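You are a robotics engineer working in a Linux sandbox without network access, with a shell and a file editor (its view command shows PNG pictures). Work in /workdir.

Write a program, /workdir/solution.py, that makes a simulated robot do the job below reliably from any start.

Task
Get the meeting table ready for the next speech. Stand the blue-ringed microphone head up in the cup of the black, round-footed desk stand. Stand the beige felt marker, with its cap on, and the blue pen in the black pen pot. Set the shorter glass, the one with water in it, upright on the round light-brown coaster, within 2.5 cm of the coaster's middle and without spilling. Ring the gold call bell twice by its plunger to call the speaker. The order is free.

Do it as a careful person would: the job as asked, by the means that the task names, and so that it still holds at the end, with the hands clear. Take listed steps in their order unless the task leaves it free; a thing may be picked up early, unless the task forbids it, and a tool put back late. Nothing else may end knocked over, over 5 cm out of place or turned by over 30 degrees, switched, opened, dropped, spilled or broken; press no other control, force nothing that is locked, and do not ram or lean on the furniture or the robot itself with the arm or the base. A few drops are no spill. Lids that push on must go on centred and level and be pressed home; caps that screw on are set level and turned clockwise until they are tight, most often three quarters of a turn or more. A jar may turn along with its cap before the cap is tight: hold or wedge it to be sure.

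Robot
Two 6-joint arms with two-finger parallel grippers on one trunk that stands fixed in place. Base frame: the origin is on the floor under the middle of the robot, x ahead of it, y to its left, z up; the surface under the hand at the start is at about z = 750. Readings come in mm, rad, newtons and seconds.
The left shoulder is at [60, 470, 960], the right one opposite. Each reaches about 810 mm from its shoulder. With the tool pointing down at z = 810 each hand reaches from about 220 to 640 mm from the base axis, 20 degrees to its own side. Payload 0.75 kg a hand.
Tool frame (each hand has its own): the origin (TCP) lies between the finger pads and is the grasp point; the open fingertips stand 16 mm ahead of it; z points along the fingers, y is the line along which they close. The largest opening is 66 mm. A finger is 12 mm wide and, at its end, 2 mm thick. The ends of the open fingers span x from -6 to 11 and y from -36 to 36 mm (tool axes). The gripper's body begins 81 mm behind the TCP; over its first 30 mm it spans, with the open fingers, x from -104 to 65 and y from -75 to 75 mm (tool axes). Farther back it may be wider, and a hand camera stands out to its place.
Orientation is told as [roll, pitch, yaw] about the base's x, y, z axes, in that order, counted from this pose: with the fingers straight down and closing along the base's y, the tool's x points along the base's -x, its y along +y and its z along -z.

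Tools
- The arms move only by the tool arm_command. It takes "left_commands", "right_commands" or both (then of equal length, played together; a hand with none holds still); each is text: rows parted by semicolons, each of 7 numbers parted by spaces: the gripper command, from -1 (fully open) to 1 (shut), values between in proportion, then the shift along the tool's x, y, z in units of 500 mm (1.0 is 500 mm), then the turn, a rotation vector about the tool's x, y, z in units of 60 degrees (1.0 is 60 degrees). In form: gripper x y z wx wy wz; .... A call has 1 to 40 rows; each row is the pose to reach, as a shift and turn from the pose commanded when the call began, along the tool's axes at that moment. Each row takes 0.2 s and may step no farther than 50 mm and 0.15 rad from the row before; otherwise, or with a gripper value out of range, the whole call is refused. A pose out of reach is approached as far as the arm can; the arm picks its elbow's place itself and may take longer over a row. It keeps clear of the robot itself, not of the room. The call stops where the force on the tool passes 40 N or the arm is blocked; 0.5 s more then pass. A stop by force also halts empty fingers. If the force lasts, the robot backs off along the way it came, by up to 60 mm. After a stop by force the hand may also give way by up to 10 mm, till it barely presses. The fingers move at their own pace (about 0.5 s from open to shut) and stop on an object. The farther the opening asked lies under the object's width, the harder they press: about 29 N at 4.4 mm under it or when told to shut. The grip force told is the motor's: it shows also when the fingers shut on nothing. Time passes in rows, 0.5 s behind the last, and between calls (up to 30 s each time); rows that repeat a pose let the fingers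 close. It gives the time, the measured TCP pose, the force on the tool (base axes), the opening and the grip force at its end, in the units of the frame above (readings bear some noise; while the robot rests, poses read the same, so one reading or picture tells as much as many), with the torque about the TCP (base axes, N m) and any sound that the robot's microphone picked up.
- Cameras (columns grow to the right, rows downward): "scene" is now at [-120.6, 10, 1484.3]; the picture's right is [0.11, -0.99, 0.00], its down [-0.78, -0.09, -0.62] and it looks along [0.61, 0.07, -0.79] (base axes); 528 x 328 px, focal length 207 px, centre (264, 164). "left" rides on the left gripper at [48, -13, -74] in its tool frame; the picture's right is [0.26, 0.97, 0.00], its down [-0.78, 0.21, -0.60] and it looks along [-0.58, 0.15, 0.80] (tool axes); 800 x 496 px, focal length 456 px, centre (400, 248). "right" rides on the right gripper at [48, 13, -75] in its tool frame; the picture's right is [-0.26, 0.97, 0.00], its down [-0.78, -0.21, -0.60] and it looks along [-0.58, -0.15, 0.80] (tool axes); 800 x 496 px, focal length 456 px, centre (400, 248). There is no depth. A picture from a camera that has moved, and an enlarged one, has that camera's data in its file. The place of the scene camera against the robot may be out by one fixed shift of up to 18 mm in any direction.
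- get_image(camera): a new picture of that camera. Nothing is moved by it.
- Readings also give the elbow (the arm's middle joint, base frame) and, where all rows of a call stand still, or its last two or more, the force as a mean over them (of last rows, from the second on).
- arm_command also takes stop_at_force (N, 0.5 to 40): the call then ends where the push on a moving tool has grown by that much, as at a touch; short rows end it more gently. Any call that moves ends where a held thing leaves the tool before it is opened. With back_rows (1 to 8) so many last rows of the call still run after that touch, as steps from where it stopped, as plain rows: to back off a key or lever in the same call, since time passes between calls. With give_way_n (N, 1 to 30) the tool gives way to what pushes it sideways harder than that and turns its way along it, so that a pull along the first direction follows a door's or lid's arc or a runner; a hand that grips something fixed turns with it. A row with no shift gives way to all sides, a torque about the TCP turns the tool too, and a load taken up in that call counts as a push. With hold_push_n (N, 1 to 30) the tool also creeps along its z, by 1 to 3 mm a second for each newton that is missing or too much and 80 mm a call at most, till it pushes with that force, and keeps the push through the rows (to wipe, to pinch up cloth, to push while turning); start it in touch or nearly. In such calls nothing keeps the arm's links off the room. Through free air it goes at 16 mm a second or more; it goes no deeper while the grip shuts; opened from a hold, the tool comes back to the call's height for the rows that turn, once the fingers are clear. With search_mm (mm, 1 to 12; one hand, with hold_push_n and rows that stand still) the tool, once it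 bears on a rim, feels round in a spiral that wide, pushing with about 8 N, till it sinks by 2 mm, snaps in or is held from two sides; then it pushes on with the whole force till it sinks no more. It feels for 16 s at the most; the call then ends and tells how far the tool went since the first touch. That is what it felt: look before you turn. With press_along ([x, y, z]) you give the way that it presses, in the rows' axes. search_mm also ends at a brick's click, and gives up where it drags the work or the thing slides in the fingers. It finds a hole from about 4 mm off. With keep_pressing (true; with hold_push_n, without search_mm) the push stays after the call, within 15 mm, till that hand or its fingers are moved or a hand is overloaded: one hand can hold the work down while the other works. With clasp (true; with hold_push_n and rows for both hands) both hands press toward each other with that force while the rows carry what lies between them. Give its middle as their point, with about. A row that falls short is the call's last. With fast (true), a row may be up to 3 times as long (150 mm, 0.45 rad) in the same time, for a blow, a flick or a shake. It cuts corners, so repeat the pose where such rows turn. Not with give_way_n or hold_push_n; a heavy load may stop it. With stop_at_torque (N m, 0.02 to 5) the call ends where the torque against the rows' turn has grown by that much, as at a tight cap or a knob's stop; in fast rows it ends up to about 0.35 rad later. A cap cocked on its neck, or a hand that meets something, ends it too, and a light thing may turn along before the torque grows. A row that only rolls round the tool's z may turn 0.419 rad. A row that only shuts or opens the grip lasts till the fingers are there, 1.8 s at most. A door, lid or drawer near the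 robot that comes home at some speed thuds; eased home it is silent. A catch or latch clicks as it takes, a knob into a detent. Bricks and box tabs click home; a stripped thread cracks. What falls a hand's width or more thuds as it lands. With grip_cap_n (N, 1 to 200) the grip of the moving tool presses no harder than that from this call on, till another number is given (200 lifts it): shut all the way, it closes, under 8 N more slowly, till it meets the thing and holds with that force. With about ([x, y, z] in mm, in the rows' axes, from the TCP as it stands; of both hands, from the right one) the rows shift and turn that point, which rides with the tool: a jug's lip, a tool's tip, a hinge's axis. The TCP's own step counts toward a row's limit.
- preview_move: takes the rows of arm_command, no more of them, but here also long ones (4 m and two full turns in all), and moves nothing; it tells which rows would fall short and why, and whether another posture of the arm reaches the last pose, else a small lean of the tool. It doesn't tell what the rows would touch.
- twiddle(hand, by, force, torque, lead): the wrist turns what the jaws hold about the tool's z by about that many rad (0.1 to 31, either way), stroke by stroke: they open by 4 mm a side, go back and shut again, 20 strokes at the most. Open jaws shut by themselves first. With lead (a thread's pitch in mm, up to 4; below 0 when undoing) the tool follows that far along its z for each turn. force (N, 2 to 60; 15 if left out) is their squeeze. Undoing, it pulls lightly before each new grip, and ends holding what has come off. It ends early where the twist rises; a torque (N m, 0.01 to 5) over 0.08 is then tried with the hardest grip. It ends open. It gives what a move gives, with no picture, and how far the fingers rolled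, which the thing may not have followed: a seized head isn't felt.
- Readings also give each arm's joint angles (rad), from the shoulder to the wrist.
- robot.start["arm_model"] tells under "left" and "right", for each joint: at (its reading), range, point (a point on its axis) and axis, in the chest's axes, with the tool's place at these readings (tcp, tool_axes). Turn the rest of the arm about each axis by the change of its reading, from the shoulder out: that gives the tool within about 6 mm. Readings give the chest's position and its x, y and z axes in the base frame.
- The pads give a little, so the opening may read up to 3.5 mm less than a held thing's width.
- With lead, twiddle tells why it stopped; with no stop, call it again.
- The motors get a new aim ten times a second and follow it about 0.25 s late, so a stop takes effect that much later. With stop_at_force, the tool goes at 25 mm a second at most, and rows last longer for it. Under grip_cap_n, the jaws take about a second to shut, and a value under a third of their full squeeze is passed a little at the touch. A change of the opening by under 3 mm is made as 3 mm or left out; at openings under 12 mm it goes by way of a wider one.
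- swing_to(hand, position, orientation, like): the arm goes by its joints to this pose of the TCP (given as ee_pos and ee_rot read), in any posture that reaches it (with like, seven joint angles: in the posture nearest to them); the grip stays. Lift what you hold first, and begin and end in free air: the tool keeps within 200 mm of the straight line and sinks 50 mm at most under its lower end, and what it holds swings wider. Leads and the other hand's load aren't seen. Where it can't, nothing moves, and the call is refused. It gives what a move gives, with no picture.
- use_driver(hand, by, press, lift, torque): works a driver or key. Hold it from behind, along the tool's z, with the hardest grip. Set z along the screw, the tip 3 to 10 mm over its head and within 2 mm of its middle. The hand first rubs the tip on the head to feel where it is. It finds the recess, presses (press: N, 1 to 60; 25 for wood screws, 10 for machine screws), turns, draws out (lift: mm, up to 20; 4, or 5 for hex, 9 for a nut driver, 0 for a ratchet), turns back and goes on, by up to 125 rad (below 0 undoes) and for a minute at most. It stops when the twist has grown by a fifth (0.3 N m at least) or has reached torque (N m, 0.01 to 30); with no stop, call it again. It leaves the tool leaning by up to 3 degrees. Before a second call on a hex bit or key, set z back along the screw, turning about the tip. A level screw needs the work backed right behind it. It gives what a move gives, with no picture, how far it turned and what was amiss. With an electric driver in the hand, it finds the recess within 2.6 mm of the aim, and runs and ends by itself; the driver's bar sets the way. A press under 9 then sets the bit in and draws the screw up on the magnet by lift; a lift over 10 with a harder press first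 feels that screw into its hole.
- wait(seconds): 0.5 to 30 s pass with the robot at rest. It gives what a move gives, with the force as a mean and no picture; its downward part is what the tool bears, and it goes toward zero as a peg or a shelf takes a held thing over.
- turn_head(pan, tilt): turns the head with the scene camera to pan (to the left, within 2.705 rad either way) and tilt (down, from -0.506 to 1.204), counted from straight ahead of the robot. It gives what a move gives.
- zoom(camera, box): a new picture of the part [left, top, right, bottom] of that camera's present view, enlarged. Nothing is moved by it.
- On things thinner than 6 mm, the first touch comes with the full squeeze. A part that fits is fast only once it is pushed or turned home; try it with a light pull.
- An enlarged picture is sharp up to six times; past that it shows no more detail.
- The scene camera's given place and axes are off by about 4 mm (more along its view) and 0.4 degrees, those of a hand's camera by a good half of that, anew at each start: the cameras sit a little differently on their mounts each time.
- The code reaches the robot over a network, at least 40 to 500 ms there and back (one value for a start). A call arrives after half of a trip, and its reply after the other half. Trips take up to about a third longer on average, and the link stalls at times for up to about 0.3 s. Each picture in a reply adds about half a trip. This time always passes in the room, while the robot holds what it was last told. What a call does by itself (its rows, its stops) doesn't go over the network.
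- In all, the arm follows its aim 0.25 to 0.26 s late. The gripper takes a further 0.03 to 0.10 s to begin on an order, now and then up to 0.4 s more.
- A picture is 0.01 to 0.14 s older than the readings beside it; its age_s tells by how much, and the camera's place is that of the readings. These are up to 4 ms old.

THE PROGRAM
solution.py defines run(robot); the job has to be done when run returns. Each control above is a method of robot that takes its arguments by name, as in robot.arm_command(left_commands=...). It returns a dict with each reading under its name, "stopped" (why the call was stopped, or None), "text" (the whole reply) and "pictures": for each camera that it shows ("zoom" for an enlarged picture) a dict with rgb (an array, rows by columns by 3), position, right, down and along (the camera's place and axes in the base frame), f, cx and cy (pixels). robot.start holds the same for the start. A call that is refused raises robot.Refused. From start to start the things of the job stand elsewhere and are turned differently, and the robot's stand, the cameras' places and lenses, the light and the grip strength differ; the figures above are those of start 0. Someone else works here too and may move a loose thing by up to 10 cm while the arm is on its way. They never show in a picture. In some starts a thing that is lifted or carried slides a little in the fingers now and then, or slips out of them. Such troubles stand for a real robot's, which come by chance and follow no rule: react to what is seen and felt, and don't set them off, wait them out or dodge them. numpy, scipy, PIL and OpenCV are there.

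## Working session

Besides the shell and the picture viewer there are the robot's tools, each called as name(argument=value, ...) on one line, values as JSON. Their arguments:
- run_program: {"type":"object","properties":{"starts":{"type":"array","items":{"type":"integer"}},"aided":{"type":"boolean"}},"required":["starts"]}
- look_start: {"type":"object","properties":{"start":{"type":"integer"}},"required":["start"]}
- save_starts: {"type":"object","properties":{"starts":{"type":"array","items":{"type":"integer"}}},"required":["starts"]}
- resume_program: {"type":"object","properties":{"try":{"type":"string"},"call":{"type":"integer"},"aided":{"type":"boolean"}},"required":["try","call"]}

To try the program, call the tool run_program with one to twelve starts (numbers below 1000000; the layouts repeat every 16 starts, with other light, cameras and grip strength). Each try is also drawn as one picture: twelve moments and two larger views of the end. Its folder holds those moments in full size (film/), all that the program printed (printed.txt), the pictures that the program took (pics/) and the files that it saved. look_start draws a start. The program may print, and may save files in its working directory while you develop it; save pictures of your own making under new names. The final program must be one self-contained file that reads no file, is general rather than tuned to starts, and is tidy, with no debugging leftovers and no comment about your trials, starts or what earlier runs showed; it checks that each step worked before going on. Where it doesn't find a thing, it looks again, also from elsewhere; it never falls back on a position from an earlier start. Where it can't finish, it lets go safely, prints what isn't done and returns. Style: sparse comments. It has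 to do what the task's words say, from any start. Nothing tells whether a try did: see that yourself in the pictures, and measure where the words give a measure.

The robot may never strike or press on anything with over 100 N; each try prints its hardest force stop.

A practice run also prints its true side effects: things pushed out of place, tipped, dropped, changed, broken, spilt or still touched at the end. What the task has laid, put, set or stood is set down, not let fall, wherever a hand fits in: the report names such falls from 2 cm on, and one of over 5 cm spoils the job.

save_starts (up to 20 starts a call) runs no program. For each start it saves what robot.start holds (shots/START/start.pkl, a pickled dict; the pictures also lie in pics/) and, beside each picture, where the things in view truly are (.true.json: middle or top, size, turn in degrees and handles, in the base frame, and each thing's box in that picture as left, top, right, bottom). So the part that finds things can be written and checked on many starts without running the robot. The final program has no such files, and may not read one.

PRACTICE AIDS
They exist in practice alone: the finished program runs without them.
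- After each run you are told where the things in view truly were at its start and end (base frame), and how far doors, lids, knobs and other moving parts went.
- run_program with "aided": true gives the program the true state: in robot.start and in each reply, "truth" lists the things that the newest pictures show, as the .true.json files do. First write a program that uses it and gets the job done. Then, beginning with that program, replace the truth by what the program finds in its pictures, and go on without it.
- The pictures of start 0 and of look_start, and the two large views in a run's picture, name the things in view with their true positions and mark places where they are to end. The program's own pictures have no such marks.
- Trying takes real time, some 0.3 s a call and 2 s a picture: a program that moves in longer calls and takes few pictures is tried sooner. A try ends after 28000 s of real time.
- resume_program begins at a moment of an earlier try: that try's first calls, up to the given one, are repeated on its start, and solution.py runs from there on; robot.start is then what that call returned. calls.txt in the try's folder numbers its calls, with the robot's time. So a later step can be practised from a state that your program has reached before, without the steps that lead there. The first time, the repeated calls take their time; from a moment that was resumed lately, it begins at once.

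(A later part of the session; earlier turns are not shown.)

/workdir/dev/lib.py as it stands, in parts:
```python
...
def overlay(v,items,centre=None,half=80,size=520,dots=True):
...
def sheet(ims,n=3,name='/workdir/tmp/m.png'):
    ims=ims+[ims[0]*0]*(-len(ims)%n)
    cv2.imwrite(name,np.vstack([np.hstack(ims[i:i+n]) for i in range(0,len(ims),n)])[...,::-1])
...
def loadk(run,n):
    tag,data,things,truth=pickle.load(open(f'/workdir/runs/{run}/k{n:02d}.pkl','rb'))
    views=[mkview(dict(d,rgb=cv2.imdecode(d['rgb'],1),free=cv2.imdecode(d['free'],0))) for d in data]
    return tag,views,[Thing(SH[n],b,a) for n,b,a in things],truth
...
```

```bash
cd /workdir && ls && ls runs | tail -30 && wc -l solution.py dev/*.py && grep -v -E 'locate|kept' runs/024_start36/out.txt | cut -c1-190 | tail -120
```

```text
backup
dev
pics
runs
shots
solution.py
start0
tmp
017_start27
018_start19
019_start19
020_start19
021_start19
022_start26
022_start28
022_start29
022_start30
022_start31
022_start32
022_start34
022_start35
022_start37
022_start39
022_start50
022_start66
023_start31
024_start114
024_start33
024_start36
024_start38
024_start40
024_start41
024_start42
024_start43
024_start44
024_start45
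024_start82
024_start98
  1799 solution.py
     9 dev/build.py
    67 dev/explore2.py
    43 dev/lib.py
   103 dev/p1_geom.py
   217 dev/p2_arm.py
   223 dev/p3_cam.py
    34 dev/p4_body.py
    96 dev/p5_shape.py
   278 dev/p6_see.py
   246 dev/p7_plan.py
   561 dev/p8_job.py
     8 dev/probe_bell.py
    11 dev/probe_rel.py
    23 dev/t_cover.py
    12 dev/t_glass.py
    10 dev/t_mic.py
    22 dev/t_order.py
    46 dev/t_plan.py
    10 dev/t_state.py
    47 dev/x_collect.py
    41 dev/z_debug.py
  3906 total
 107 c54    57s calibrated [6, 6] [ 0.9 -1.   0.4 -0.2 -0.1 -0.3 -0.3  0.3  0.   0.1  0.2 -0.1 -0.4  0.3 -0.2 -0.3 -0.6 -0.7  0.4 -1.   0.2  0.   0.3  0.7  0.  -0.1 -0.4 -0.2  0.4  0.1 -0.8 
 128 c63    57s plan bell right 1.35 [ 36.  54.  58. -28.  25.  38.] [ 0.7  0.2 -0.7]
 146 c68    70s confirm bell [ 0.2 -0.2  0. ] 0.47 0.99 (array([ 0.2, -0.2,  0. ]), 0.47)
 156 c71    74s confirm bell [-0.   0.3  0. ] 0.47 0.79 (array([-0. ,  0.3,  0. ]), 0.47)
 185 c81    94s     heard: click
 185 c81    94s press 10 [ 1.8  1.3 -4.5] ['click']
 189 c82    96s press 13 [ 1.   1.7 -6.4] ['click']
 200 c85   102s     heard: click
 200 c85   102s press 10 [ 1.7  1.6 -5.3] ['click']
 203 c86   104s press 13 [ 2.3  1.6 -6.8] ['click']
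 242 c99   112s urgency pen None None
 380 c99   112s urgency marker 1.9 3.2
 432 c99   112s plan marker left 1.94 [ 49.  38. 100. -55.  40. 100.] [ 0.5  0.2 -0.8]
 479 c105  148s confirm marker [-0.2 -0.2  0. ] 0.47 0.72 (array([-11.5,  -1.9,   0. ]), 0.28)
 495 c109  156s confirm marker [-0.1 -0.7  0. ] 0.33 0.73 (array([-1.2, -1. ,  0. ]), 0.34)
 506 c112  164s at grip [ 0.2 -0.2 -0.8]
 510 c113  166s gripped 15.9 [-1.3  0.5 -0.4]
 526 c115  172s route 11 1.71 [24. 34. 85. 65. 43. 94.] [549.7  81.9 871.3] [ 0.2 -0.8 -0.6]
 561 c124  183s held marker moved [ 0.9 -1.1  0.5] 1.1246480367062535 scores 0.43 0.25 1.26
 563 c124  183s confirm pen pot [ 0.2 -0.5  0. ] 0.44 1.67 (array([ 0.2, -0.6,  0. ]), 0.44)
 576 c126  190s lower 90 [-0.5  0.3  1. ] 15.9
 580 c127  192s lower 83 [ 1.1  0.3 -0.7] 15.9
 585 c128  194s lower 69 [-1.5 -0.2  0.9] 15.9
 592 c129  197s lower 30 [-1.7 -0.7 -0.3] 15.9
 597 c130  199s lower 8 [-0.2 -0.1 -1.1] 15.9
 600 c131  200s lower 2 [ 0.9 -0.9  3.9] 15.9
 611 c134  200s confirm pen pot [-0. -0.  0.] 0.44 1.39 (array([ 0. , -0.1,  0. ]), 0.44)
 704 c154  220s urgency pen None None
 716 c154  220s plan water glass right 1.03 [ 65.  35. 104. -77.  45. 126.] [ 0.8  0.  -0.6]
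 741 c159  237s confirm water glass [-0.  -0.3  0. ] 0.35 0.53 (array([ 0.1, -0.4,  0. ]), 0.35)
 755 c162  241s confirm water glass [ 0.4 -0.2  0. ] 0.26 0.97 (array([ 5.3, -1.4,  0. ]), 0.27)
 767 c166  252s at grip [ 0.6 -0.4  0.5]
 770 c167  254s gripped 59.1 [-0.2  0.4 -0. ]
 778 c168  257s route 55 0.99 [ 70.  42.  79. -64.  41.  96.] [418.9  68.6 823.8] [ 0.7  0.3 -0.6]
 819 c180  275s confirm coaster [-0.1  0.4  0. ] 0.51 0.53 (array([-0.1,  0.5,  0. ]), 0.51)
 829 c182  281s lower 7 [-0.3 -0.6 -1. ] 59.1
 832 c183  282s lower 4 [-0.   0.3 -0.2] 59.1
 835 c184  284s lower 1 [0.6 1.1 1.2] 59.1
 838 c185  286s lower -2 [1.4 0.1 1.9] 59.1
 842 c186  287s lower -5 [1.1 1.2 4.7] 59.1
 903 c205  303s plan pen right 2.46 [ 42.  40.  92. -17.  23.  16.] [ 0.4  0.2 -0.9]
 929 c210  324s confirm pen [ 0.1 -0.6  0. ] 0.43 1.33 (array([ 0.2, -0.8,  0. ]), 0.43)
 941 c214  332s confirm pen [0.8 0.1 0. ] 0.33 1.15 (array([1.4, 0. , 0. ]), 0.33)
 958 c220  344s at grip [-1.  -0.5  2.2]
 961 c221  346s gripped 7.5 [ 1.   0.9 -0.3]
 974 c223  353s route 314 2.15 [ 33.  44.  86. 104.  45.  52.] [509.8  35.9 867.2] [ 0.2  0.9 -0.3]
 978 c224  354s     heard: thud, thud
 978 c224  354s     STOPPED swing_to stopped (right hand): the held thing left the tool; the commanded pose is now the measured one
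 979 c225  355s SETBACK the right arm was stopped (right hand): the held thing left the tool; the commanded pose is now the measured one
1017 c237  360s plan pen right 1.87 [ 69.  41.  96. -51.  47. 117.] [ 0.6 -0.1 -0.8]
1045 c242  380s confirm pen [ 0.3 -0.2  0. ] 0.27 0.31 (array([12.1, -3.7,  0. ]), 0.11)
1057 c245  385s confirm pen [-0.6 -0.2  0. ] 0.24 0.87 (array([-0.7, -0.2,  0. ]), 0.24)
1077 c251  398s at grip [-1.   0.3  2.8]
1080 c252  400s gripped 8.1 [ 2.1  1.  -0.2]
1092 c254  406s route 314 2.37 [35. 40. 82. 83. 37. 72.] [509.6  36.2 868.1] [ 0.2  0.9 -0.5]
1123 c265  418s held pen moved [ 0.6  0.6 -0.1] 0.13106802338798226 scores 0.33 0.29 1.51
1125 c265  418s confirm pen pot [0.1 0.6 0. ] 0.33 1.68 (array([0.1, 0.6, 0. ]), 0.33)
1134 c267  424s lower 90 [-0.3 -1.2 -3.4] 7.8
1137 c268  426s lower 83 [-1.7 -0.3 -1.1] 7.8
1141 c269  428s lower 69 [-1.  -0.9 -3.1] 7.8
1147 c270  431s lower 30 [-1.  -1.2 -2.1] 7.8
1151 c271  433s lower 8 [0.9 0.7 1.7] 7.8
1155 c272  435s lower 2 [ 0.2 -0.8 -0.6] 7.8
1159 c273  436s lower -2 [0.5 0.3 3.1] 7.8
1163 c274  438s lower -6 [1.2 0.8 7.2] 7.8
1171 c277  438s confirm pen pot [-0.3  1.1  0. ] 0.32 1.42 (array([-0.4,  1.2,  0. ]), 0.32)
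1224 c298  460s plan microphone right 0.45 [  37.   27.  113.   -4.   37. -146.] [ 0.1  0.  -1. ]
1246 c305  475s confirm microphone [-1.1  0.2  0. ] 0.38 1.76 (array([-1.2,  0.2,  0. ]), 0.38)
1256 c309  482s confirm microphone [-0.3 -0.1  0. ] 0.39 1.53 (array([1., 0., 0.]), 0.4)
1264 c312  490s at grip [-0.2 -0.  -0.1]
1266 c313  492s gripped 35.1 [ 0.5  0.2 -0.1]
1279 c315  498s route 27 0.37 [-2. 47. 83. 88. 91. 53.] [ 546.2 -226.1  925.9] [0. 1. 0.]
1312 c326  511s held microphone moved [0.8 6.3 2.9] 2.941066005758555 scores 0.34 0.23 0.94
1313 c326  511s confirm desk stand [-0.5  0.4  0. ] 0.53 1.49 (array([-0.6,  0.4,  0. ]), 0.53)
1331 c331  519s held microphone moved [-0.6 -0.1 -0.7] 0.36201332202275444 scores 0.33 0.32 1.0
1333 c331  519s confirm desk stand [-0.1  0.   0. ] 0.52 1.41 (array([-0.1,  0. ,  0. ]), 0.52)
1359 c337  534s lower 71 [ 2.2 -1.3  3.4] 34.8
1363 c338  535s lower 64 [ 1.   0.5 10. ] 34.8
1376 c342  543s lower 71 [0.2 0.6 3.8] 34.8
1379 c343  544s lower 64 [ 0.   0.4 10.3] 34.8
1396 c348  553s lower 71 [ 1.7 -0.   3.6] 34.8
1399 c349  555s lower 64 [ 2.3  0.3 10.6] 34.8
1416 c354  564s lower 71 [ 0.6 -0.2  3.4] 34.8
1420 c355  566s lower 64 [ 0.4  0.6 10.8] 34.8
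1432 c358  572s lower 71 [1.1 1.  3.3] 34.8
1436 c359  573s lower 64 [ 1.2  0.9 10.3] 34.8
1447 c362  579s lower 71 [-0.2  0.2  3.4] 34.8
1451 c363  580s lower 64 [0.9 0.6 9.5] 34.8
1468 c368  590s lower 71 [ 0.2 -1.   3.6] 34.8
1473 c369  591s lower 64 [ 0.2  0.1 10. ] 34.8
1473 c369  591s SETBACK the microphone did not go in
1504 c384  601s route 27 0.35 [-2. 46. 83. 85. 90. 53.] [ 543.2 -224.7  923.8] [-0.  1. -0.]
1536 c392  618s held microphone moved [  1.  -16.    2.2] 5.565485345191804 scores 0.35 0.07 0.91
1537 c392  618s confirm desk stand [-0.3 -0.   0. ] 0.49 1.4 (array([-0.3, -0. ,  0. ]), 0.49)
1552 c396  624s held microphone moved [-0.4  0.6 -1.2] 0.26828073324408924 scores 0.34 0.29 0.95
1553 c396  624s confirm desk stand [-0.1  0.1  0. ] 0.5 1.27 (array([-0.2,  0.1,  0. ]), 0.5)
1569 c400  634s lower 71 [-0.8  0.4  1.1] 34.8
1573 c401  636s lower 64 [-0.2  0.5  1.5] 34.8
1577 c402  638s lower 50 [-1.7  0.4 -0.1] 34.8
1581 c403  640s lower 30 [-0.   0.3  2.1] 34.2
1586 c404  643s lower 8 [-0.4  0.4  4.8] 34.2
1589 c405  645s lower 2 [-0.  -0.   3.1] 34.2
1592 c406  646s lower -2 [ 0.2 -0.1  3.3] 34.2
1596 c407  648s lower -6 [0.2 0.7 6.8] 34.2
1602 c410  648s confirm desk stand [0.3 0.  0. ] 0.48 0.99 (array([0.3, 0. , 0. ]), 0.48)
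1645 c430  671s end
```

```bash
cd /workdir && grep -n -i -E 'click|heard|bell|plunger' runs/024_start33/out.txt | cut -c1-200 | tail -30; ls runs/024_start33 runs/024_start36
```

```text
5: 147 c63    75s locate bell 0.47 [(array([649.7, -97.9, 750. ]), 0.47)]
11: 151 c63    75s plan bell right 1.35 [  36.   55.   58.  -29.   26. -142.] [ 0.7  0.2 -0.7]
12: 176 c69    93s confirm bell [ 0. -0.  0.] 0.46 0.99 (array([-0. , -0.1,  0. ]), 0.46)
13: 176 c69    93s   kept 2 confirm bell
14: 189 c72    98s confirm bell [-0.3  0.1  0. ] 0.52 0.56 (array([-0.3,  0.1,  0. ]), 0.52)
15: 189 c72    98s   kept 3 confirm bell
17: 211 c79   115s     heard: click
18: 211 c79   115s press 13 [ 1.6  0.6 -4.9] ['click']
19: 215 c80   117s press 16 [ 3.6  3.2 -4.4] ['click']
22: 235 c86   131s     heard: click
23: 235 c86   131s press 16 [ 1.5  1.1 -6.8] ['click']
27: 278 c100  142s locate bell 0.46 [(array([649.9, -97.8, 750. ]), 0.46), (array([649.9, -97.8, 750. ]), 0.46)]
60: 637 c159  276s locate bell 0.49 [(array([649.8, -97.5, 750. ]), 0.49), (array([649.9, -97.5, 750. ]), 0.49)]
94:1038 c220  413s locate bell 0.48 [(array([649.9, -97.7, 750. ]), 0.48), (array([649.9, -97.7, 750. ]), 0.48)]
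120:1202 c270  506s locate bell 0.49 [(array([649.7, -97.4, 750. ]), 0.49), (array([649.8, -97.4, 750. ]), 0.49)]
156:1408 c335  624s locate bell 0.49 [(array([649.8, -97.5, 750. ]), 0.49), (array([649.8, -97.5, 750. ]), 0.49)]
runs/024_start33:
calls.txt
film
film.png
k01.pkl
k02.pkl
k03.pkl
k04.pkl
k05.pkl
k06.pkl
k07.pkl
k08.pkl
k09.pkl
k10.pkl
k11.pkl
k12.pkl
k13.pkl
k14.pkl
k15.pkl
k16.pkl
k17.pkl
k18.pkl
k19.pkl
k20.pkl
k21.pkl
k22.pkl
k23.pkl
k24.pkl
k25.pkl
k26.pkl
k27.pkl
k28.pkl
k29.pkl
k30.pkl
k31.pkl
k32.pkl
out.txt
pics
printed.txt
solution.py

runs/024_start36:
calls.txt
film
film.png
k01.pkl
k02.pkl
k03.pkl
k04.pkl
k05.pkl
k06.pkl
k07.pkl
k08.pkl
k09.pkl
k10.pkl
k11.pkl
k12.pkl
k13.pkl
k14.pkl
k15.pkl
k16.pkl
k17.pkl
k18.pkl
k19.pkl
k20.pkl
k21.pkl
k22.pkl
k23.pkl
k24.pkl
k25.pkl
k26.pkl
k27.pkl
k28.pkl
k29.pkl
k30.pkl
k31.pkl
k32.pkl
k33.pkl
k34.pkl
k35.pkl
k36.pkl
k37.pkl
k38.pkl
k39.pkl
k40.pkl
out.txt
pics
printed.txt
solution.py
```

View /workdir/runs/024_start36/film.png

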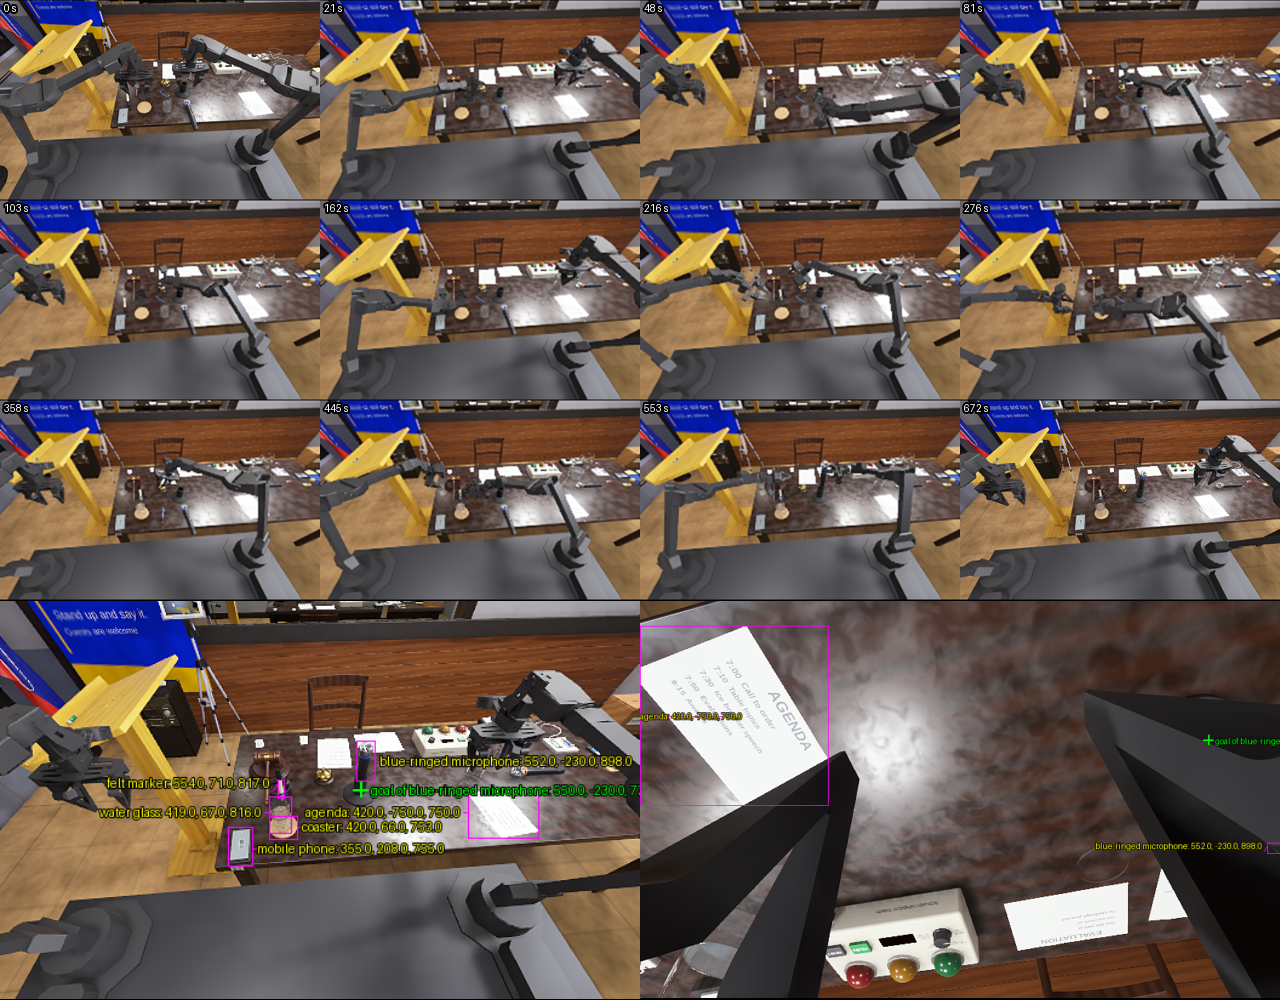

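```bash
cd /workdir && cat dev/p8_job.py
```

```text
# ----------------------------------------------------------------- the job

# Postures as x, y, z, azimuth, tilt, roll: out of the scene camera's way, and for calibrating.
PARK = {"left": (280, 400, 1080, 0, 0, 0), "right": (330, -470, 1080, 0, 0, 0)}
TOUR = {
    "left": [(490, -110, 980, -40, 50, 120), (320, 120, 1000, -10, 60, -130), (510, 180, 1000, 5, 5, 105),
             (420, -90, 970, -70, 60, -120), (470, 190, 950, -80, 60, 135), (350, 90, 940, -35, -15, -55)],
    "right": [(370, -310, 950, 75, 40, 85), (520, 10, 950, 55, 55, 130), (610, -160, 980, 80, 55, -120),
              (320, -160, 980, 35, -15, 35), (330, -160, 980, 15, 60, -135), (360, -310, 990, 5, 55, 120)],
}
SEARCH_AREA = np.array([260.0, -420.0]), np.array([770.0, 290.0])
STEPS = [BELL, PEN, MARKER, GLASS, MIC]
FOUND, FAINT, EXPECTED = 0.27, 0.15, 0.1
ATTEMPTS = 8


def posture(arm, x, y, z, *angles):
    return arm.told.solve(Pose(np.array([x, y, z], float), tool_axes(*np.array(angles) * DEG)), 1)


def box(spot, half):
    return spot + grid(*[(-h, h) for h in half])


class Job:
    def __init__(self, robot):
        self.robot = robot
        self.arms = [Arm(robot, hand) for hand in SIDE]
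        self.cameras = None
        self.things = {}
        self.first_scores = {}
        self.taken, self.placed = set(), set()
        self.missed = []
        self.rings = 0
        self.way_out = {arm: [] for arm in self.arms}
        self.origin = self.bend = self.narrowest = None

    def other(self, arm):
        return self.arms[arm is self.arms[0]]

    def around(self, but=None):
        return [thing for shape, thing in self.things.items() if shape is not but]

    def done(self, shape):
        if shape is BELL:
            return self.rings >= 2
        thing, home = self.things.get(shape), self.things.get(HOME[shape])
        return bool(thing and home and is_home(thing, home))

    # Moving about

    def passable(self, arm, stops):
        path = np.vstack([np.linspace(a, b, 20) for a, b in zip(stops, stops[1:])])
        points, radii = body(arm, path, arm.width, arm.held)
        other = self.other(arm)
        gaps = np.array([(points[..., 2] - radii).min(-1) - TRAVEL_HEIGHT, room(points, radii, self.around()) - 15,
                         apart(points, radii, *body(other, other.q, other.width, other.held)) - 30, inside(points)])
        return (np.all(gaps > np.minimum(gaps[:, [0, -1]].min(1, keepdims=True), 0) - 2)
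                and np.all((path > JOINT_LOW - 0.1) & (path < JOINT_HIGH + 0.1)))

    def way(self, arm, q, detours=0):
        """The stops of a clear swing to these joint angles, leaning the shoulder back where needed."""
        middle, ways = (arm.q + q) / 2, [[q]]
        for up in np.outer(np.arange(8, 49, 8) * DEG, [0, -1, 0, 0, 0, 0]):
            ways += [[middle + up, q], [arm.q + up, q + up, q]]
        shifts = np.random.default_rng(0).normal(size=(detours, 6))
        ways += [[middle + shift * [0.4, 0.35, 0.4, 0.7, 0.5, 1], q] for shift in sorted(shifts, key=norm)]
        return next((stops for stops in ways if self.passable(arm, [arm.q] + stops)), None)

    def travel(self, arm, q):
        stops = self.way(arm, q, detours=400)
        if not stops:
            raise Setback(f"the {arm.hand} arm has no clear way")
        for stop in stops:
            if np.abs(stop - arm.q).max() > 0.02:
                arm.swing(stop)

    def withdraw(self, arm):
        """Leaves by the way the hand came."""
        while self.way_out[arm]:
            with contextlib.suppress(Setback):
                arm.glide(self.way_out[arm].pop(), 15)

    def park(self):
        for arm in self.arms:
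            self.withdraw(arm)
        for arm in self.arms * 2:
            if not arm.held:
                with contextlib.suppress(Setback):
                    self.travel(arm, posture(arm, *PARK[arm.hand]))

    def watch(self, arm, spots, busy=(), shown=()):
        """Brings a free hand's camera to where it sees some spots from another side than the scene camera does."""
        other, middle, choices = self.other(arm), spots.mean(0), []
        points, radii = body(other, np.array([other.q, *busy]), OPEN, other.held)
        taken = points.reshape(-1, 3), np.tile(radii, len(points))
        blocking = body(other, other.q, other.width)
        screens = [thing for thing in self.around() if thing.shape not in shown]
        for distance, bend in itertools.product((220, 280, 340, 400), (1, -1)):
            poses, sights = watch_poses(middle, distance)
            q = arm.true.solve(poses, bend)
            alike = unit(sights[:, :2]) @ unit((middle - self.cameras.head.p)[:2])
            cost = (strain(q) + (bend < 0) + distance / 100 + 3 * alike**2 + 8 * (sights[:, 2] + 0.55) ** 2
                    - 4 * self.cameras.shows(arm, poses, spots))
            choices += [(cost[i], q[i], poses[i]) for i in np.flatnonzero(np.isfinite(cost) & (sights[:, 2] < -0.25))]
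        if arm.opening < OPEN:
            arm.grip(OPEN)
        for _, q, pose in sorted(choices, key=lambda choice: choice[0])[:1500]:
            points, radii = body(arm, q, OPEN)
            rays = sight_lines(pose.point(CAMERA), spots[:2])
            if ((points[:, 2] - radii).min() > TRAVEL_HEIGHT and inside(points) > 0 and room(rays, 0, screens) > 8
                    and room(points, radii, self.around()) > 25 and apart(rays, 0, *blocking) > 14
                    and apart(points, radii, *taken) > 40 and self.way(arm, q)):
                self.travel(arm, q)
                arm.rest()
                return True
        return False

    # Looking

    def look(self, spot, arms, half=(90, 130, 50)):
        views = [self.cameras.hand(arm) for arm in arms]
        return views + [self.cameras.scene(box(spot, half))]

    def calibrate(self):
        """Shows each hand's camera the table from several postures, and from more till enough of them matched."""
        for arm in self.arms:
            for shift in (0, 40, -40):
                for x, y, *rest in TOUR[arm.hand]:
                    if not shift or self.cameras.calibrated(arm) < 5:
                        with contextlib.suppress(Setback):
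                            self.travel(arm, posture(arm, x, y + shift, *rest))
                            arm.rest()
                            self.cameras.hand(arm)
            self.park()
        note("calibrated", [self.cameras.calibrated(a) for a in self.arms], self.cameras.errors)  #D

    def convincing(self, thing):
        """Whether a find at a new place looks as the thing did at first, and is not one of the others."""
        others = [other for other in self.around(but=thing.shape)
                  if other.score > thing.score and {other.shape, thing.shape} != {GLASS, COASTER}]
        return (thing.score > max(FOUND, 0.6 * self.first_scores.get(thing.shape, 0))
                and room(thing.balls()[0][4:9], 0, others) > 0)

    def locate(self, shape, views, area=SEARCH_AREA):
        old, home = self.things.get(shape), self.things.get(HOME.get(shape))
        housed = at_home(shape, home, views) if home and shape in self.taken else None
        if home and home.shape is POT and self.done(shape) and old.score:
            # Once seen in the pot, a pen may be hidden there: it counts as inside till it shows elsewhere.
            found = search(shape, without(old, without(housed, views)), *area)
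            note("locate", shape.name, "in pot", found and round(found.score, 2), housed.base, round(housed.score, 2), old.base, round(old.rated(views).score, 2))  #D
            if found and self.convincing(found):
                self.things[shape] = found
            elif housed.score > max(FAINT, old.rated(views).score + EXPECTED / 2):
                self.things[shape] = housed
            return
        found = search(shape, views, *area)
        guesses = [(found, 0)] if found and self.convincing(found) else []
        if old and not (home and is_home(old, home)):
            guesses.append((track(old, views), EXPECTED))
        if housed:
            guesses.append((housed, EXPECTED * (1.5 if shape in self.placed else 0.5)))
        note("locate", shape.name, found and round(found.score, 2), [(t.base, round(t.score, 2)) for t, _ in guesses if t])  #D
        guesses = [(thing.score + bonus, thing) for thing, bonus in guesses if thing.score > FAINT]
        score, thing = max(guesses, key=lambda guess: guess[0], default=(0, None))
        if score > FOUND:
            self.things[shape] = thing
            self.first_scores.setdefault(shape, thing.score)
        elif old and old.rated(views).seen > 0.5:
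            del self.things[shape]

    def survey(self):
        self.park()
        views = [self.cameras.scene()]
        carried = [arm.held.shape for arm in self.arms if arm.held]
        for shape in SHAPES:
            if shape not in carried:
                self.locate(shape, views)
        keep("survey", views, self.around())  #D

    def look_around(self, shape):
        """Looks for a thing with the hands' cameras, over one part of the table after the other."""
        for spot in grid([420, 590], [-90, 120, -300, -510]):
            for arm in sorted(self.arms, key=lambda arm: arm.side * spot[1]):
                if not arm.held and self.watch(arm, box([*spot, TABLE + 20], (60, 60, 20)), shown=SHAPES):
                    self.locate(shape, [self.cameras.hand(arm)], (spot - 180, spot + 180))
                    self.park()
                    break
            if shape in self.things:
                return
        raise Setback(f"the {shape.name} was not found")

    def confirm(self, shape, views):
        """Makes sure that a thing, and what is in plain view beside it, is still where it was."""
        old = self.things[shape]
        middle = old.at(shape.length / 2)[:2]
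        level = TABLE + COASTER.length * (shape is GLASS and old.base[2] > TABLE + 3)
        near, far = track(old, views, level), search(shape, views, middle - 120, middle + 120)
        note("confirm", shape.name, near.base - old.base, round(near.score, 2), round(near.seen, 2), far and (far.base - old.base, round(far.score, 2)))  #D
        keep("confirm " + shape.name, views, [near])  #D
        moved = far and far.gap(near) > 10 and far.score > near.score + EXPECTED and self.convincing(far)
        if moved or near.seen > 0.25 and near.score < FAINT:
            self.things[shape] = far if moved else old
            raise Setback(f"the {shape.name} is not where it was")
        if near.seen > 0.25:
            self.things[shape] = near
        for thing in self.around(but=shape):
            now = thing.rated(views[-1:])
            if now.seen > 0.85 and now.score < 0.3 * thing.score:
                raise Setback(f"the {thing.shape.name} is not where it was")

    def check_grip(self, arm):
        shape = arm.held.shape
        if not 0.45 < arm.width / (2 * shape.radius(-arm.held.base @ arm.held.axis)) < 1.35:
            arm.held = None
            arm.grip(OPENING[shape])
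            raise Setback(f"the {shape.name} is not in the {arm.hand} hand")

    def glass_slide(self, arm):
        """How far the glass has newly slid down: it widens upward, so the opening tells."""
        self.check_grip(arm)
        self.narrowest = min(self.narrowest, arm.width)
        slide = (arm.width - self.narrowest) / (2 * GLASS.slope(60))
        if slide < 7:
            return 0
        note("glass slid", slide)  #D
        arm.held.base, self.narrowest = arm.held.at(-slide), arm.width
        return slide

    def sight_held(self, arm, views):
        self.check_grip(arm)
        thing, before = in_fingers(arm, views), arm.held.moved(arm.pose)
        before = before.rated(views)
        note("held", thing.shape.name, "moved", thing.base - before.base, np.degrees(angle(thing.axis, before.axis)), "scores", round(thing.score, 2), round(before.score, 2), round(thing.seen, 2))  #D
        keep("held " + thing.shape.name, views, [thing])  #D
        if thing.seen > 0.4 and thing.score > max(0.2, before.score):
            arm.held = thing.moved(arm.pose.inverse())

    # Planning

    def onward(self, arm, held, start, bend, things):
        """The route by which a held thing is brought to its place."""
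        home, shape = self.things[HOME[held.shape]], held.shape
        mouth = home.at(home.shape.length)
        if shape is GLASS:
            (stages, costs), bends, rays = carries(held, start, mouth), (bend,), None
        else:
            (stages, costs), bends = insertions(held, home, things), (1, -1)
            rays = sight_lines(self.cameras.head.p, [mouth, mouth + UP * 40])
        found = routes(arm, stages, OPENING[shape], things, costs, held, rays=rays, bends=bends)
        return found[0] if found else None

    def plan(self, shape, things):
        """The route to a thing that is best together with the way on from there, or None."""
        thing, best = self.things[shape], None
        stages, costs = approaches(thing)
        for pose in self.missed:
            alike = (norm(stages[-1].p - pose.p) < 15) & (np.einsum("nij,ij->n", stages[-1].R, pose.R) > 2.9)
            costs = costs + 2 * alike
        found = [route for arm in self.arms
                 for route in routes(arm, stages, OPENING[shape], things, costs, target=thing, keep=60)]
        for rank, route in enumerate(sorted(found, key=lambda route: route.cost)):
            if best and (route.cost + 0.5 > best.cost or rank > 15):
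                break
            if shape is not BELL:
                grip = route.poses[-1]
                onward = self.onward(route.arm, thing.moved(grip.inverse()), grip, np.sign(route.q[0, 4]), things)
                route.cost += onward.cost if onward else np.inf
            if route.cost < (best.cost if best else np.inf):
                best = route
        return best

    def choose(self, steps):
        """The next step: pen, marker, glass, unless one of them is much easier to take once the glass has moved."""
        if steps[0] is BELL or GLASS not in steps or not {POT, GLASS, COASTER} <= set(self.things):
            return steps[0]
        placed = Thing(GLASS, self.things[COASTER].at(COASTER.length), UP)
        gain = -1.5
        for shape in (PEN, MARKER):
            if shape in steps and shape in self.things:
                things = self.around(but=shape)
                now = self.plan(shape, things)
                later = now and self.plan(shape, [placed if thing.shape is GLASS else thing for thing in things])
                note("urgency", shape.name, now and round(now.cost, 1), later and round(later.cost, 1))  #D
                if now and (not later or later.cost > now.cost + gain):
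                    return shape
                gain = 1.0
        return GLASS

    # Handling

    def approach(self, shape, route):
        """Brings the hand close to a thing, looking on the way; gives the pose that is left to reach."""
        arm = route.arm
        arm.grip(OPENING[shape])
        self.travel(arm, route.q[0])
        arm.rest()
        for stage in (1, 2):
            self.confirm(shape, self.look(self.things[shape].at(shape.length / 2), [arm]))
            poses = [batch[route.index] for batch in approaches(self.things[shape])[0]]
            self.way_out[arm] = poses[:stage]
            arm.reach(poses[1], within=2.5 if stage == 1 else 1.2)
        return poses[2]

    def ring(self, route):
        arm = route.arm
        touch = self.approach(BELL, route)
        while self.rings < 2:
            arm.reach(touch + UP * 8, within=1.8)
            before = self.rings
            arm.heard.clear()
            try:
                for depth in (10, 13, 16):
                    arm.glide(touch + UP * -depth, 6, free=False)
                    sunk = touch.p[2] - arm.pose.p[2]
                    note("press", depth, arm.pose.p - touch.p, arm.heard)  #D
                    if (arm.heard and sunk > 5.5) or sunk > 11:
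                        break
                arm.glide(touch + UP * 10)
            finally:
                self.rings += sum(sound.count("click") for sound in arm.heard)
            if self.rings == before:
                raise Setback("the bell did not ring")

    def pick(self, shape, route):
        arm = route.arm
        grip = self.approach(shape, route)
        self.missed.append(grip)
        arm.glide(grip.toward(arm.pose, 0.25), 8)
        arm.reach(grip, within=1.8, step=5)
        if norm(arm.pose.p - grip.p) > 7:
            raise Setback(f"the fingers were held up before the {shape.name}")
        if shape is PEN:
            # So thin a thing is only gripped below its middle if the fingertips touch the table.
            arm.grip(2 * PEN.widest + 6)
            grip = rod_grasps(self.things[PEN], arm.opening, clearance=-2.0)[0][route.index]
            arm.glide(grip, 5, free=False)
        note("at grip", arm.pose.p - grip.p)  #D
        before = arm.pose  #D
        self.narrowest = arm.grip(0)
        note("gripped", arm.width, arm.pose.p - before.p)  #D
        self.origin, self.bend = (self.things.pop(shape), arm.pose), np.sign(arm.q[4])
        arm.held = centred(self.origin[0].moved(arm.pose.inverse()))
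        self.check_grip(arm)
        self.missed.pop()
        self.taken.add(shape)
        self.placed.discard(shape)
        self.way_out[arm] = [aloft(arm.pose, OPEN)]
        arm.glide(arm.pose + UP * 32, 6)
        self.check_grip(arm)
        if shape is not GLASS:
            arm.glide(aloft(arm.pose, OPEN, arm.held), 12)
        elif self.glass_slide(arm):
            self.put_back(arm)
            raise Setback("the glass slid in the fingers")
        self.way_out[arm] = []

    def carry(self, arm, stops):
        """Takes the glass along in short moves, and lifts it again wherever it has slid."""
        raised = 0
        for stop in stops:
            start = arm.pose + UP * -raised
            for share in np.linspace(0, 1, int(norm(stop.p - start.p) / 30 + 0.9) + 1)[1:]:
                arm.glide(start.toward(stop, share) + UP * raised)
                slide = self.glass_slide(arm)
                if slide:
                    raised += slide
                    arm.glide(arm.pose + UP * slide, 6)

    def lower(self, arm, goal, heights):
        """Steps down toward a pose; gives the height over it at which the hand was held up, or None."""
        for height in heights:
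            before, target = arm.pose.p[2], goal + UP * height
            arm.glide(target, 6, free=False)
            asked, went = before - target.p[2], before - arm.pose.p[2]
            note("lower", round(height, 1), arm.pose.p - target.p, round(arm.width, 1))  #D
            if asked - went > 3.5 and went < 0.3 * asked or asked - went > 9:
                return arm.pose.p[2] - goal.p[2]
        return None

    def let_go(self, arm):
        shape, pose = arm.held.shape, arm.pose
        self.things[shape] = Thing(shape, pose.point(arm.held.base), pose.R @ arm.held.axis)
        arm.held = None
        self.way_out[arm] = [aloft(pose.back(60), OPEN), pose.back(60)]
        with contextlib.suppress(Setback):
            arm.rest()
        arm.grip(OPEN if shape in (GLASS, MIC) else arm.width + 16)
        arm.glide(pose.back(20), 5)
        self.withdraw(arm)

    def route_for(self, arm):
        route = self.onward(arm, arm.held, arm.pose, np.sign(arm.q[4]), self.around())
        if not route:
            raise Setback(f"there is no way to set the {arm.held.shape.name} in its place")
        note("route", route.index, round(route.cost, 2), np.degrees(route.q[-1]).round(), route.poses[2].p, route.poses[2].R[:, 2])  #D
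        return route

    def set_down(self, arm, seated):
        if arm.pose.p[2] > seated.p[2] + 14:
            arm.reach(seated + UP * 14, within=2.5, point=arm.held.base, step=6)
        self.lower(arm, seated, np.arange(min(7, arm.pose.p[2] - seated.p[2]), -20, -3))

    def insert(self, arm, seated):
        """Lowers the held thing into the pot or cup; where it meets the rim, it is tried a little to each side."""
        home, foot = HOME[arm.held.shape], low_end(arm.held)[0]
        depth, slack = home.length - home.hollow[0], 1.3 if home is STAND else 3.0
        for shift in [np.zeros(3), *3 * slack * heading(np.array([0, 180, 60, 240, 120, 300]) * DEG)]:
            if shift.any():
                arm.glide(arm.pose + UP * 8)
            arm.reach(seated + (shift + UP * (depth + 5)), within=slack, point=foot)
            if self.lower(arm, seated + shift, [depth - 4, depth - 11]) is None:
                break
            self.check_grip(arm)
        else:
            raise Setback(f"the {arm.held.shape.name} did not go in")
        stall = self.lower(arm, seated + shift / 2, [depth - 25, 30, 8, *np.arange(2, -19, -4)])
        if stall is not None and stall > 20:
            raise Setback(f"the {arm.held.shape.name} stuck on its way down")

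    def place(self, arm):
        shape, helper = arm.held.shape, self.other(arm)
        home = HOME[shape]
        route = self.route_for(arm)
        if shape is GLASS:
            self.carry(arm, route.poses[:2])
        else:
            self.travel(arm, route.q[0])
            self.way_out[arm] = route.poses[:2]
            arm.glide(route.poses[1])
        mouth = self.things[home].at(home.length)
        spots = mouth + np.outer([0, 40, 20, 70, 100, -20 * (shape is not GLASS)], UP)
        eyes = [helper if self.watch(helper, spots, route.q, [home, PEN, MARKER]) else arm]

        def sight():
            views = self.look(mouth + UP * 50, eyes, (60, 60, 130))
            if shape is GLASS:
                self.glass_slide(arm)
            else:
                self.sight_held(arm, views)
            self.confirm(home, without(arm.held.moved(arm.pose), views))
            seated = seat(arm.held, arm.pose, self.things[home], route.index)
            if norm((seated.p - arm.pose.p)[:2]) > 25:
                raise Setback(f"the {shape.name} has turned in the fingers")
            return seated

        seated = sight()
        if shape is MIC:
            arm.reach(seated + UP * (home.length - home.hollow[0] + 10), within=2.5)
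            seated = sight()
        if shape is GLASS:
            self.set_down(arm, seated)
        else:
            self.insert(arm, seated)
            views = self.look(mouth + UP * 50, eyes, (60, 60, 130))
            self.confirm(home, without(arm.held.moved(arm.pose), views))
        self.check_grip(arm)
        self.placed.add(shape)
        self.let_go(arm)
        views = self.look(mouth + UP * 50, eyes, (60, 60, 130))
        for placed in STEPS:
            if placed in self.placed and HOME[placed] is home:
                self.locate(placed, views, (mouth[:2] - 200, mouth[:2] + 200))
        keep("placed", views, [self.things[shape]] if shape in self.things else [])  #D

    def put_back(self, arm):
        """Sets the held thing down where it was taken from."""
        (thing, pose), held = self.origin, arm.held
        R = turn_onto(pose.R @ held.axis, thing.axis) @ pose.R
        goal = Pose(thing.base - R @ held.base, R)
        if thing.shape is GLASS:
            self.carry(arm, [goal + UP * max(arm.pose.p[2] - goal.p[2], 0)])
            self.set_down(arm, upright(held, goal, thing.base))
        else:
            self.withdraw(arm)
            self.travel(arm, arm.true.solve(aloft(goal, OPEN, held), self.bend))
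            self.lower(arm, goal, [60, 30, 12, 6, 2, -2, -6])
        self.let_go(arm)

    def give_up(self, arm):
        """Puts the held thing back or, failing that, lowers it till something bears it."""
        with contextlib.suppress(Setback):
            self.put_back(arm)
        if arm.held:
            with contextlib.suppress(Setback):
                self.lower(arm, arm.pose, -np.arange(8, 300, 8))
            self.let_go(arm)

    def attempt(self, shape, holder):
        for needed in {HOME.get(shape, shape)} | (set() if holder else {shape}):
            if needed not in self.things:
                self.look_around(needed)
        if holder:
            return self.place(holder)
        if self.done(shape):
            return
        route = self.plan(shape, self.around(but=shape))
        if not route:
            raise Setback(f"the {shape.name} cannot be reached")
        note("plan", shape.name, route.arm.hand, round(route.cost, 2), np.degrees(route.q[-1]).round(), route.poses[-1].R[:, 2])  #D
        if shape is BELL:
            return self.ring(route)
        self.pick(shape, route)
        self.place(route.arm)

    def holder(self):
        """The arm that still holds something, if any."""
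        for arm in self.arms:
            if arm.held:
                with contextlib.suppress(Setback):
                    arm.rest()
                    self.check_grip(arm)
        return next((arm for arm in self.arms if arm.held), None)

    def work(self):
        self.park()
        self.cameras = Cameras(self.robot, self.arms)
        self.cameras.scene()
        self.calibrate()
        tries, stuck = dict.fromkeys(STEPS, 0), 0
        while True:
            holder = self.holder()
            self.survey()
            steps = [shape for shape in STEPS if not self.done(shape) and tries[shape] < ATTEMPTS]
            if not (steps or holder):
                return
            fewest = min((tries[step] // 2 for step in steps), default=0)
            shape = holder.held.shape if holder else self.choose([s for s in steps if tries[s] // 2 == fewest])
            tries[shape] += not holder
            stuck = stuck + 1 if holder else 0
            try:
                if stuck > 2:
                    self.give_up(holder)
                else:
                    self.attempt(shape, holder)
            except Setback as setback:
                print(f"{shape.name}: {setback}")
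                note("SETBACK", setback)  #D

    def finish(self):
        holder = self.holder()
        if holder:
            with contextlib.suppress(Setback):
                self.give_up(holder)
        self.park()
        left = [shape.name for shape in STEPS if not self.done(shape)]
        print("Not done: " + ", ".join(left) if left else "The table is ready.")


def run(robot):
    begin(robot)  #D
    job = Job(robot)
    try:
        job.work()
    except Exception as error:
        print(f"Stopped early: {error!r}")
        import traceback; note(traceback.format_exc())  #D
    job.finish()
    end()  #D
```

```bash
cd /workdir && grep -E 'kept|locate pen' runs/024_start36/out.txt | cut -c1-170 | tail -32; cat dev/lib.py
```

```text
 941 c214  332s   kept 18 confirm pen
 997 c237  360s locate pen pot 0.31 [(array([525.3,  71.7, 750. ]), 0.31), (array([525.3,  71.8, 750. ]), 0.31)]
1010 c237  360s locate pen 0.45 [(array([311.3, -68.4, 755.2]), 0.45), (array([484.4, 100.2, 872.3]), 0.08)]
1010 c237  360s   kept 19 survey
1045 c242  380s   kept 20 confirm pen
1057 c245  385s   kept 21 confirm pen
1123 c265  418s   kept 22 held pen
1125 c265  418s   kept 23 confirm pen pot
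1171 c277  438s   kept 24 confirm pen pot
1196 c285  450s locate pen 0.1 [(array([504.7,  36.4, 894.1]), 0.17)]
1198 c285  450s   kept 25 placed
1217 c298  460s locate pen pot 0.26 [(array([525. ,  72.9, 750. ]), 0.26)]
1223 c298  460s locate pen in pot 0.12 [500.9  33.3 882.6] 0.16 [504.7  36.4 894.1] 0.14
1223 c298  460s   kept 26 survey
1246 c305  475s   kept 27 confirm microphone
1256 c309  482s   kept 28 confirm microphone
1312 c326  511s   kept 29 held microphone
1313 c326  511s   kept 30 confirm desk stand
1331 c331  519s   kept 31 held microphone
1333 c331  519s   kept 32 confirm desk stand
1498 c384  601s locate pen pot 0.28 [(array([524.8,  73. , 750. ]), 0.28), (array([524.9,  73. , 750. ]), 0.28)]
1504 c384  601s locate pen in pot None [500.3  33.5 882.7] 0.16 [504.7  36.4 894.1] 0.12
1504 c384  601s   kept 33 survey
1536 c392  618s   kept 34 held microphone
1537 c392  618s   kept 35 confirm desk stand
1552 c396  624s   kept 36 held microphone
1553 c396  624s   kept 37 confirm desk stand
1602 c410  648s   kept 38 confirm desk stand
1623 c418  662s   kept 39 placed
1640 c430  671s locate pen pot 0.27 [(array([524.6,  72.9, 750. ]), 0.27)]
1645 c430  671s locate pen in pot 0.2 [500.8  33.8 883.5] 0.17 [504.7  36.4 894.1] 0.15
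1645 c430  671s   kept 40 survey
import glob,os,pickle,sys,time,json
for _f in sorted(glob.glob('/workdir/dev/p[0-9]*.py')): exec(compile(open(_f).read(),_f,'exec'))
np.set_printoptions(suppress=True,precision=2,linewidth=200)
def mkview(d):
    v=View.__new__(View);v.rgb=d['rgb'];v.pose=Pose(d['p'],d['R']);v.f=d['f'];v.centre=d['centre'];v.free=d['free'];v.layers={};return v
def loadviews(run):
    truth,L=pickle.load(open(f'/workdir/runs/{run}/views.pkl','rb'));return truth,[(t,mkview(d)) for t,d in L]
TN={'microphone':'blue-ringed microphone','marker':'felt marker','pen':'pen','desk stand':'microphone desk stand','pen pot':'pen pot','water glass':'water glass','coaster':'coaster','bell':'call bell'}
def truepose(sh,T):
    if TN[sh.name] not in T: return None
    t=T[TN[sh.name]];c=np.array(t['centre'])
    if sh is MIC: a=unit(c-T["blue microphone's battery cap"]['centre']) if "blue microphone's battery cap" in T else unit([.99,.13,.052]);return c-128*a,a
    if sh is MARKER: a=heading((t['yaw']+89.5)*DEG);return c-77*a,a
    if sh is PEN: a=-heading(t['yaw']*DEG);return c-70*a,a
    return np.array([c[0],c[1],750.]),UP
def overlay(v,items,centre=None,half=80,size=520,dots=True):
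    if centre is None: centre=items[0][1]+items[0][2]*items[0][0].length/2
    c=v.project(centre);h=half*v.f/v.depth(centre);k=size/2/h
    M=np.array([[k,0,size/2-k*c[0]],[0,k,size/2-k*c[1]]])
    im=(255*(v.rgb/255.)**.7).astype(np.uint8);im[v.free==0]=im[v.free==0]*np.array([1,.8,.8])
    im=cv2.warpAffine(im,M,(size,size),flags=cv2.INTER_CUBIC)
    for sh,b,a in items if dots else []:
        uv,t,ok=outline(sh,b[None],a[None],v)
        for p in uv[ok]: cv2.circle(im,tuple(((M[:,:2]@p+M[:,2])*16).astype(int).tolist()),20,(0,255,0),-1,cv2.LINE_AA,4)
    return im
def sheet(ims,n=3,name='/workdir/tmp/m.png'):
    ims=ims+[ims[0]*0]*(-len(ims)%n)
    cv2.imwrite(name,np.vstack([np.hstack(ims[i:i+n]) for i in range(0,len(ims),n)])[...,::-1])
def note(*a): pass
def keep(*a): pass
SH={s.name:s for s in SHAPES}
def loadk(run,n):
    tag,data,things,truth=pickle.load(open(f'/workdir/runs/{run}/k{n:02d}.pkl','rb'))
    views=[mkview(dict(d,rgb=cv2.imdecode(d['rgb'],1),free=cv2.imdecode(d['free'],0))) for d in data]
    return tag,views,[Thing(SH[n],b,a) for n,b,a in things],truth
def show(run,ns,half=110,size=420,n=3,dots=True):
    ims=[]
    for k in ns:
        tag,views,things,_=loadk(run,k)
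        for v in views:
            im=overlay(v,[(t.shape,t.base,t.axis) for t in things],half=half if len(things)==1 else 380,size=size,dots=dots,centre=None if len(things)==1 else np.array([500,-60,760.]))
            cv2.putText(im,f'{k} {tag}',(4,16),0,.55,(255,255,0),1,cv2.LINE_AA);ims.append(im)
    sheet(ims,n)
```

```bash
cd /workdir && python -c "
exec(open('dev/lib.py').read())
ims=[]
for k in (22,24,25,40):
    tag,views,things,_=loadk('024_start36',k)
    for v in views:
        im=overlay(v,[],centre=np.array([525,73,840.]),half=120,size=420,dots=False)
        cv2.putText(im,f'{k} {tag}',(4,16),0,.55,(255,255,0),1,cv2.LINE_AA);ims.append(im)
sheet(ims,4)
"
```

```text
(no output)
```

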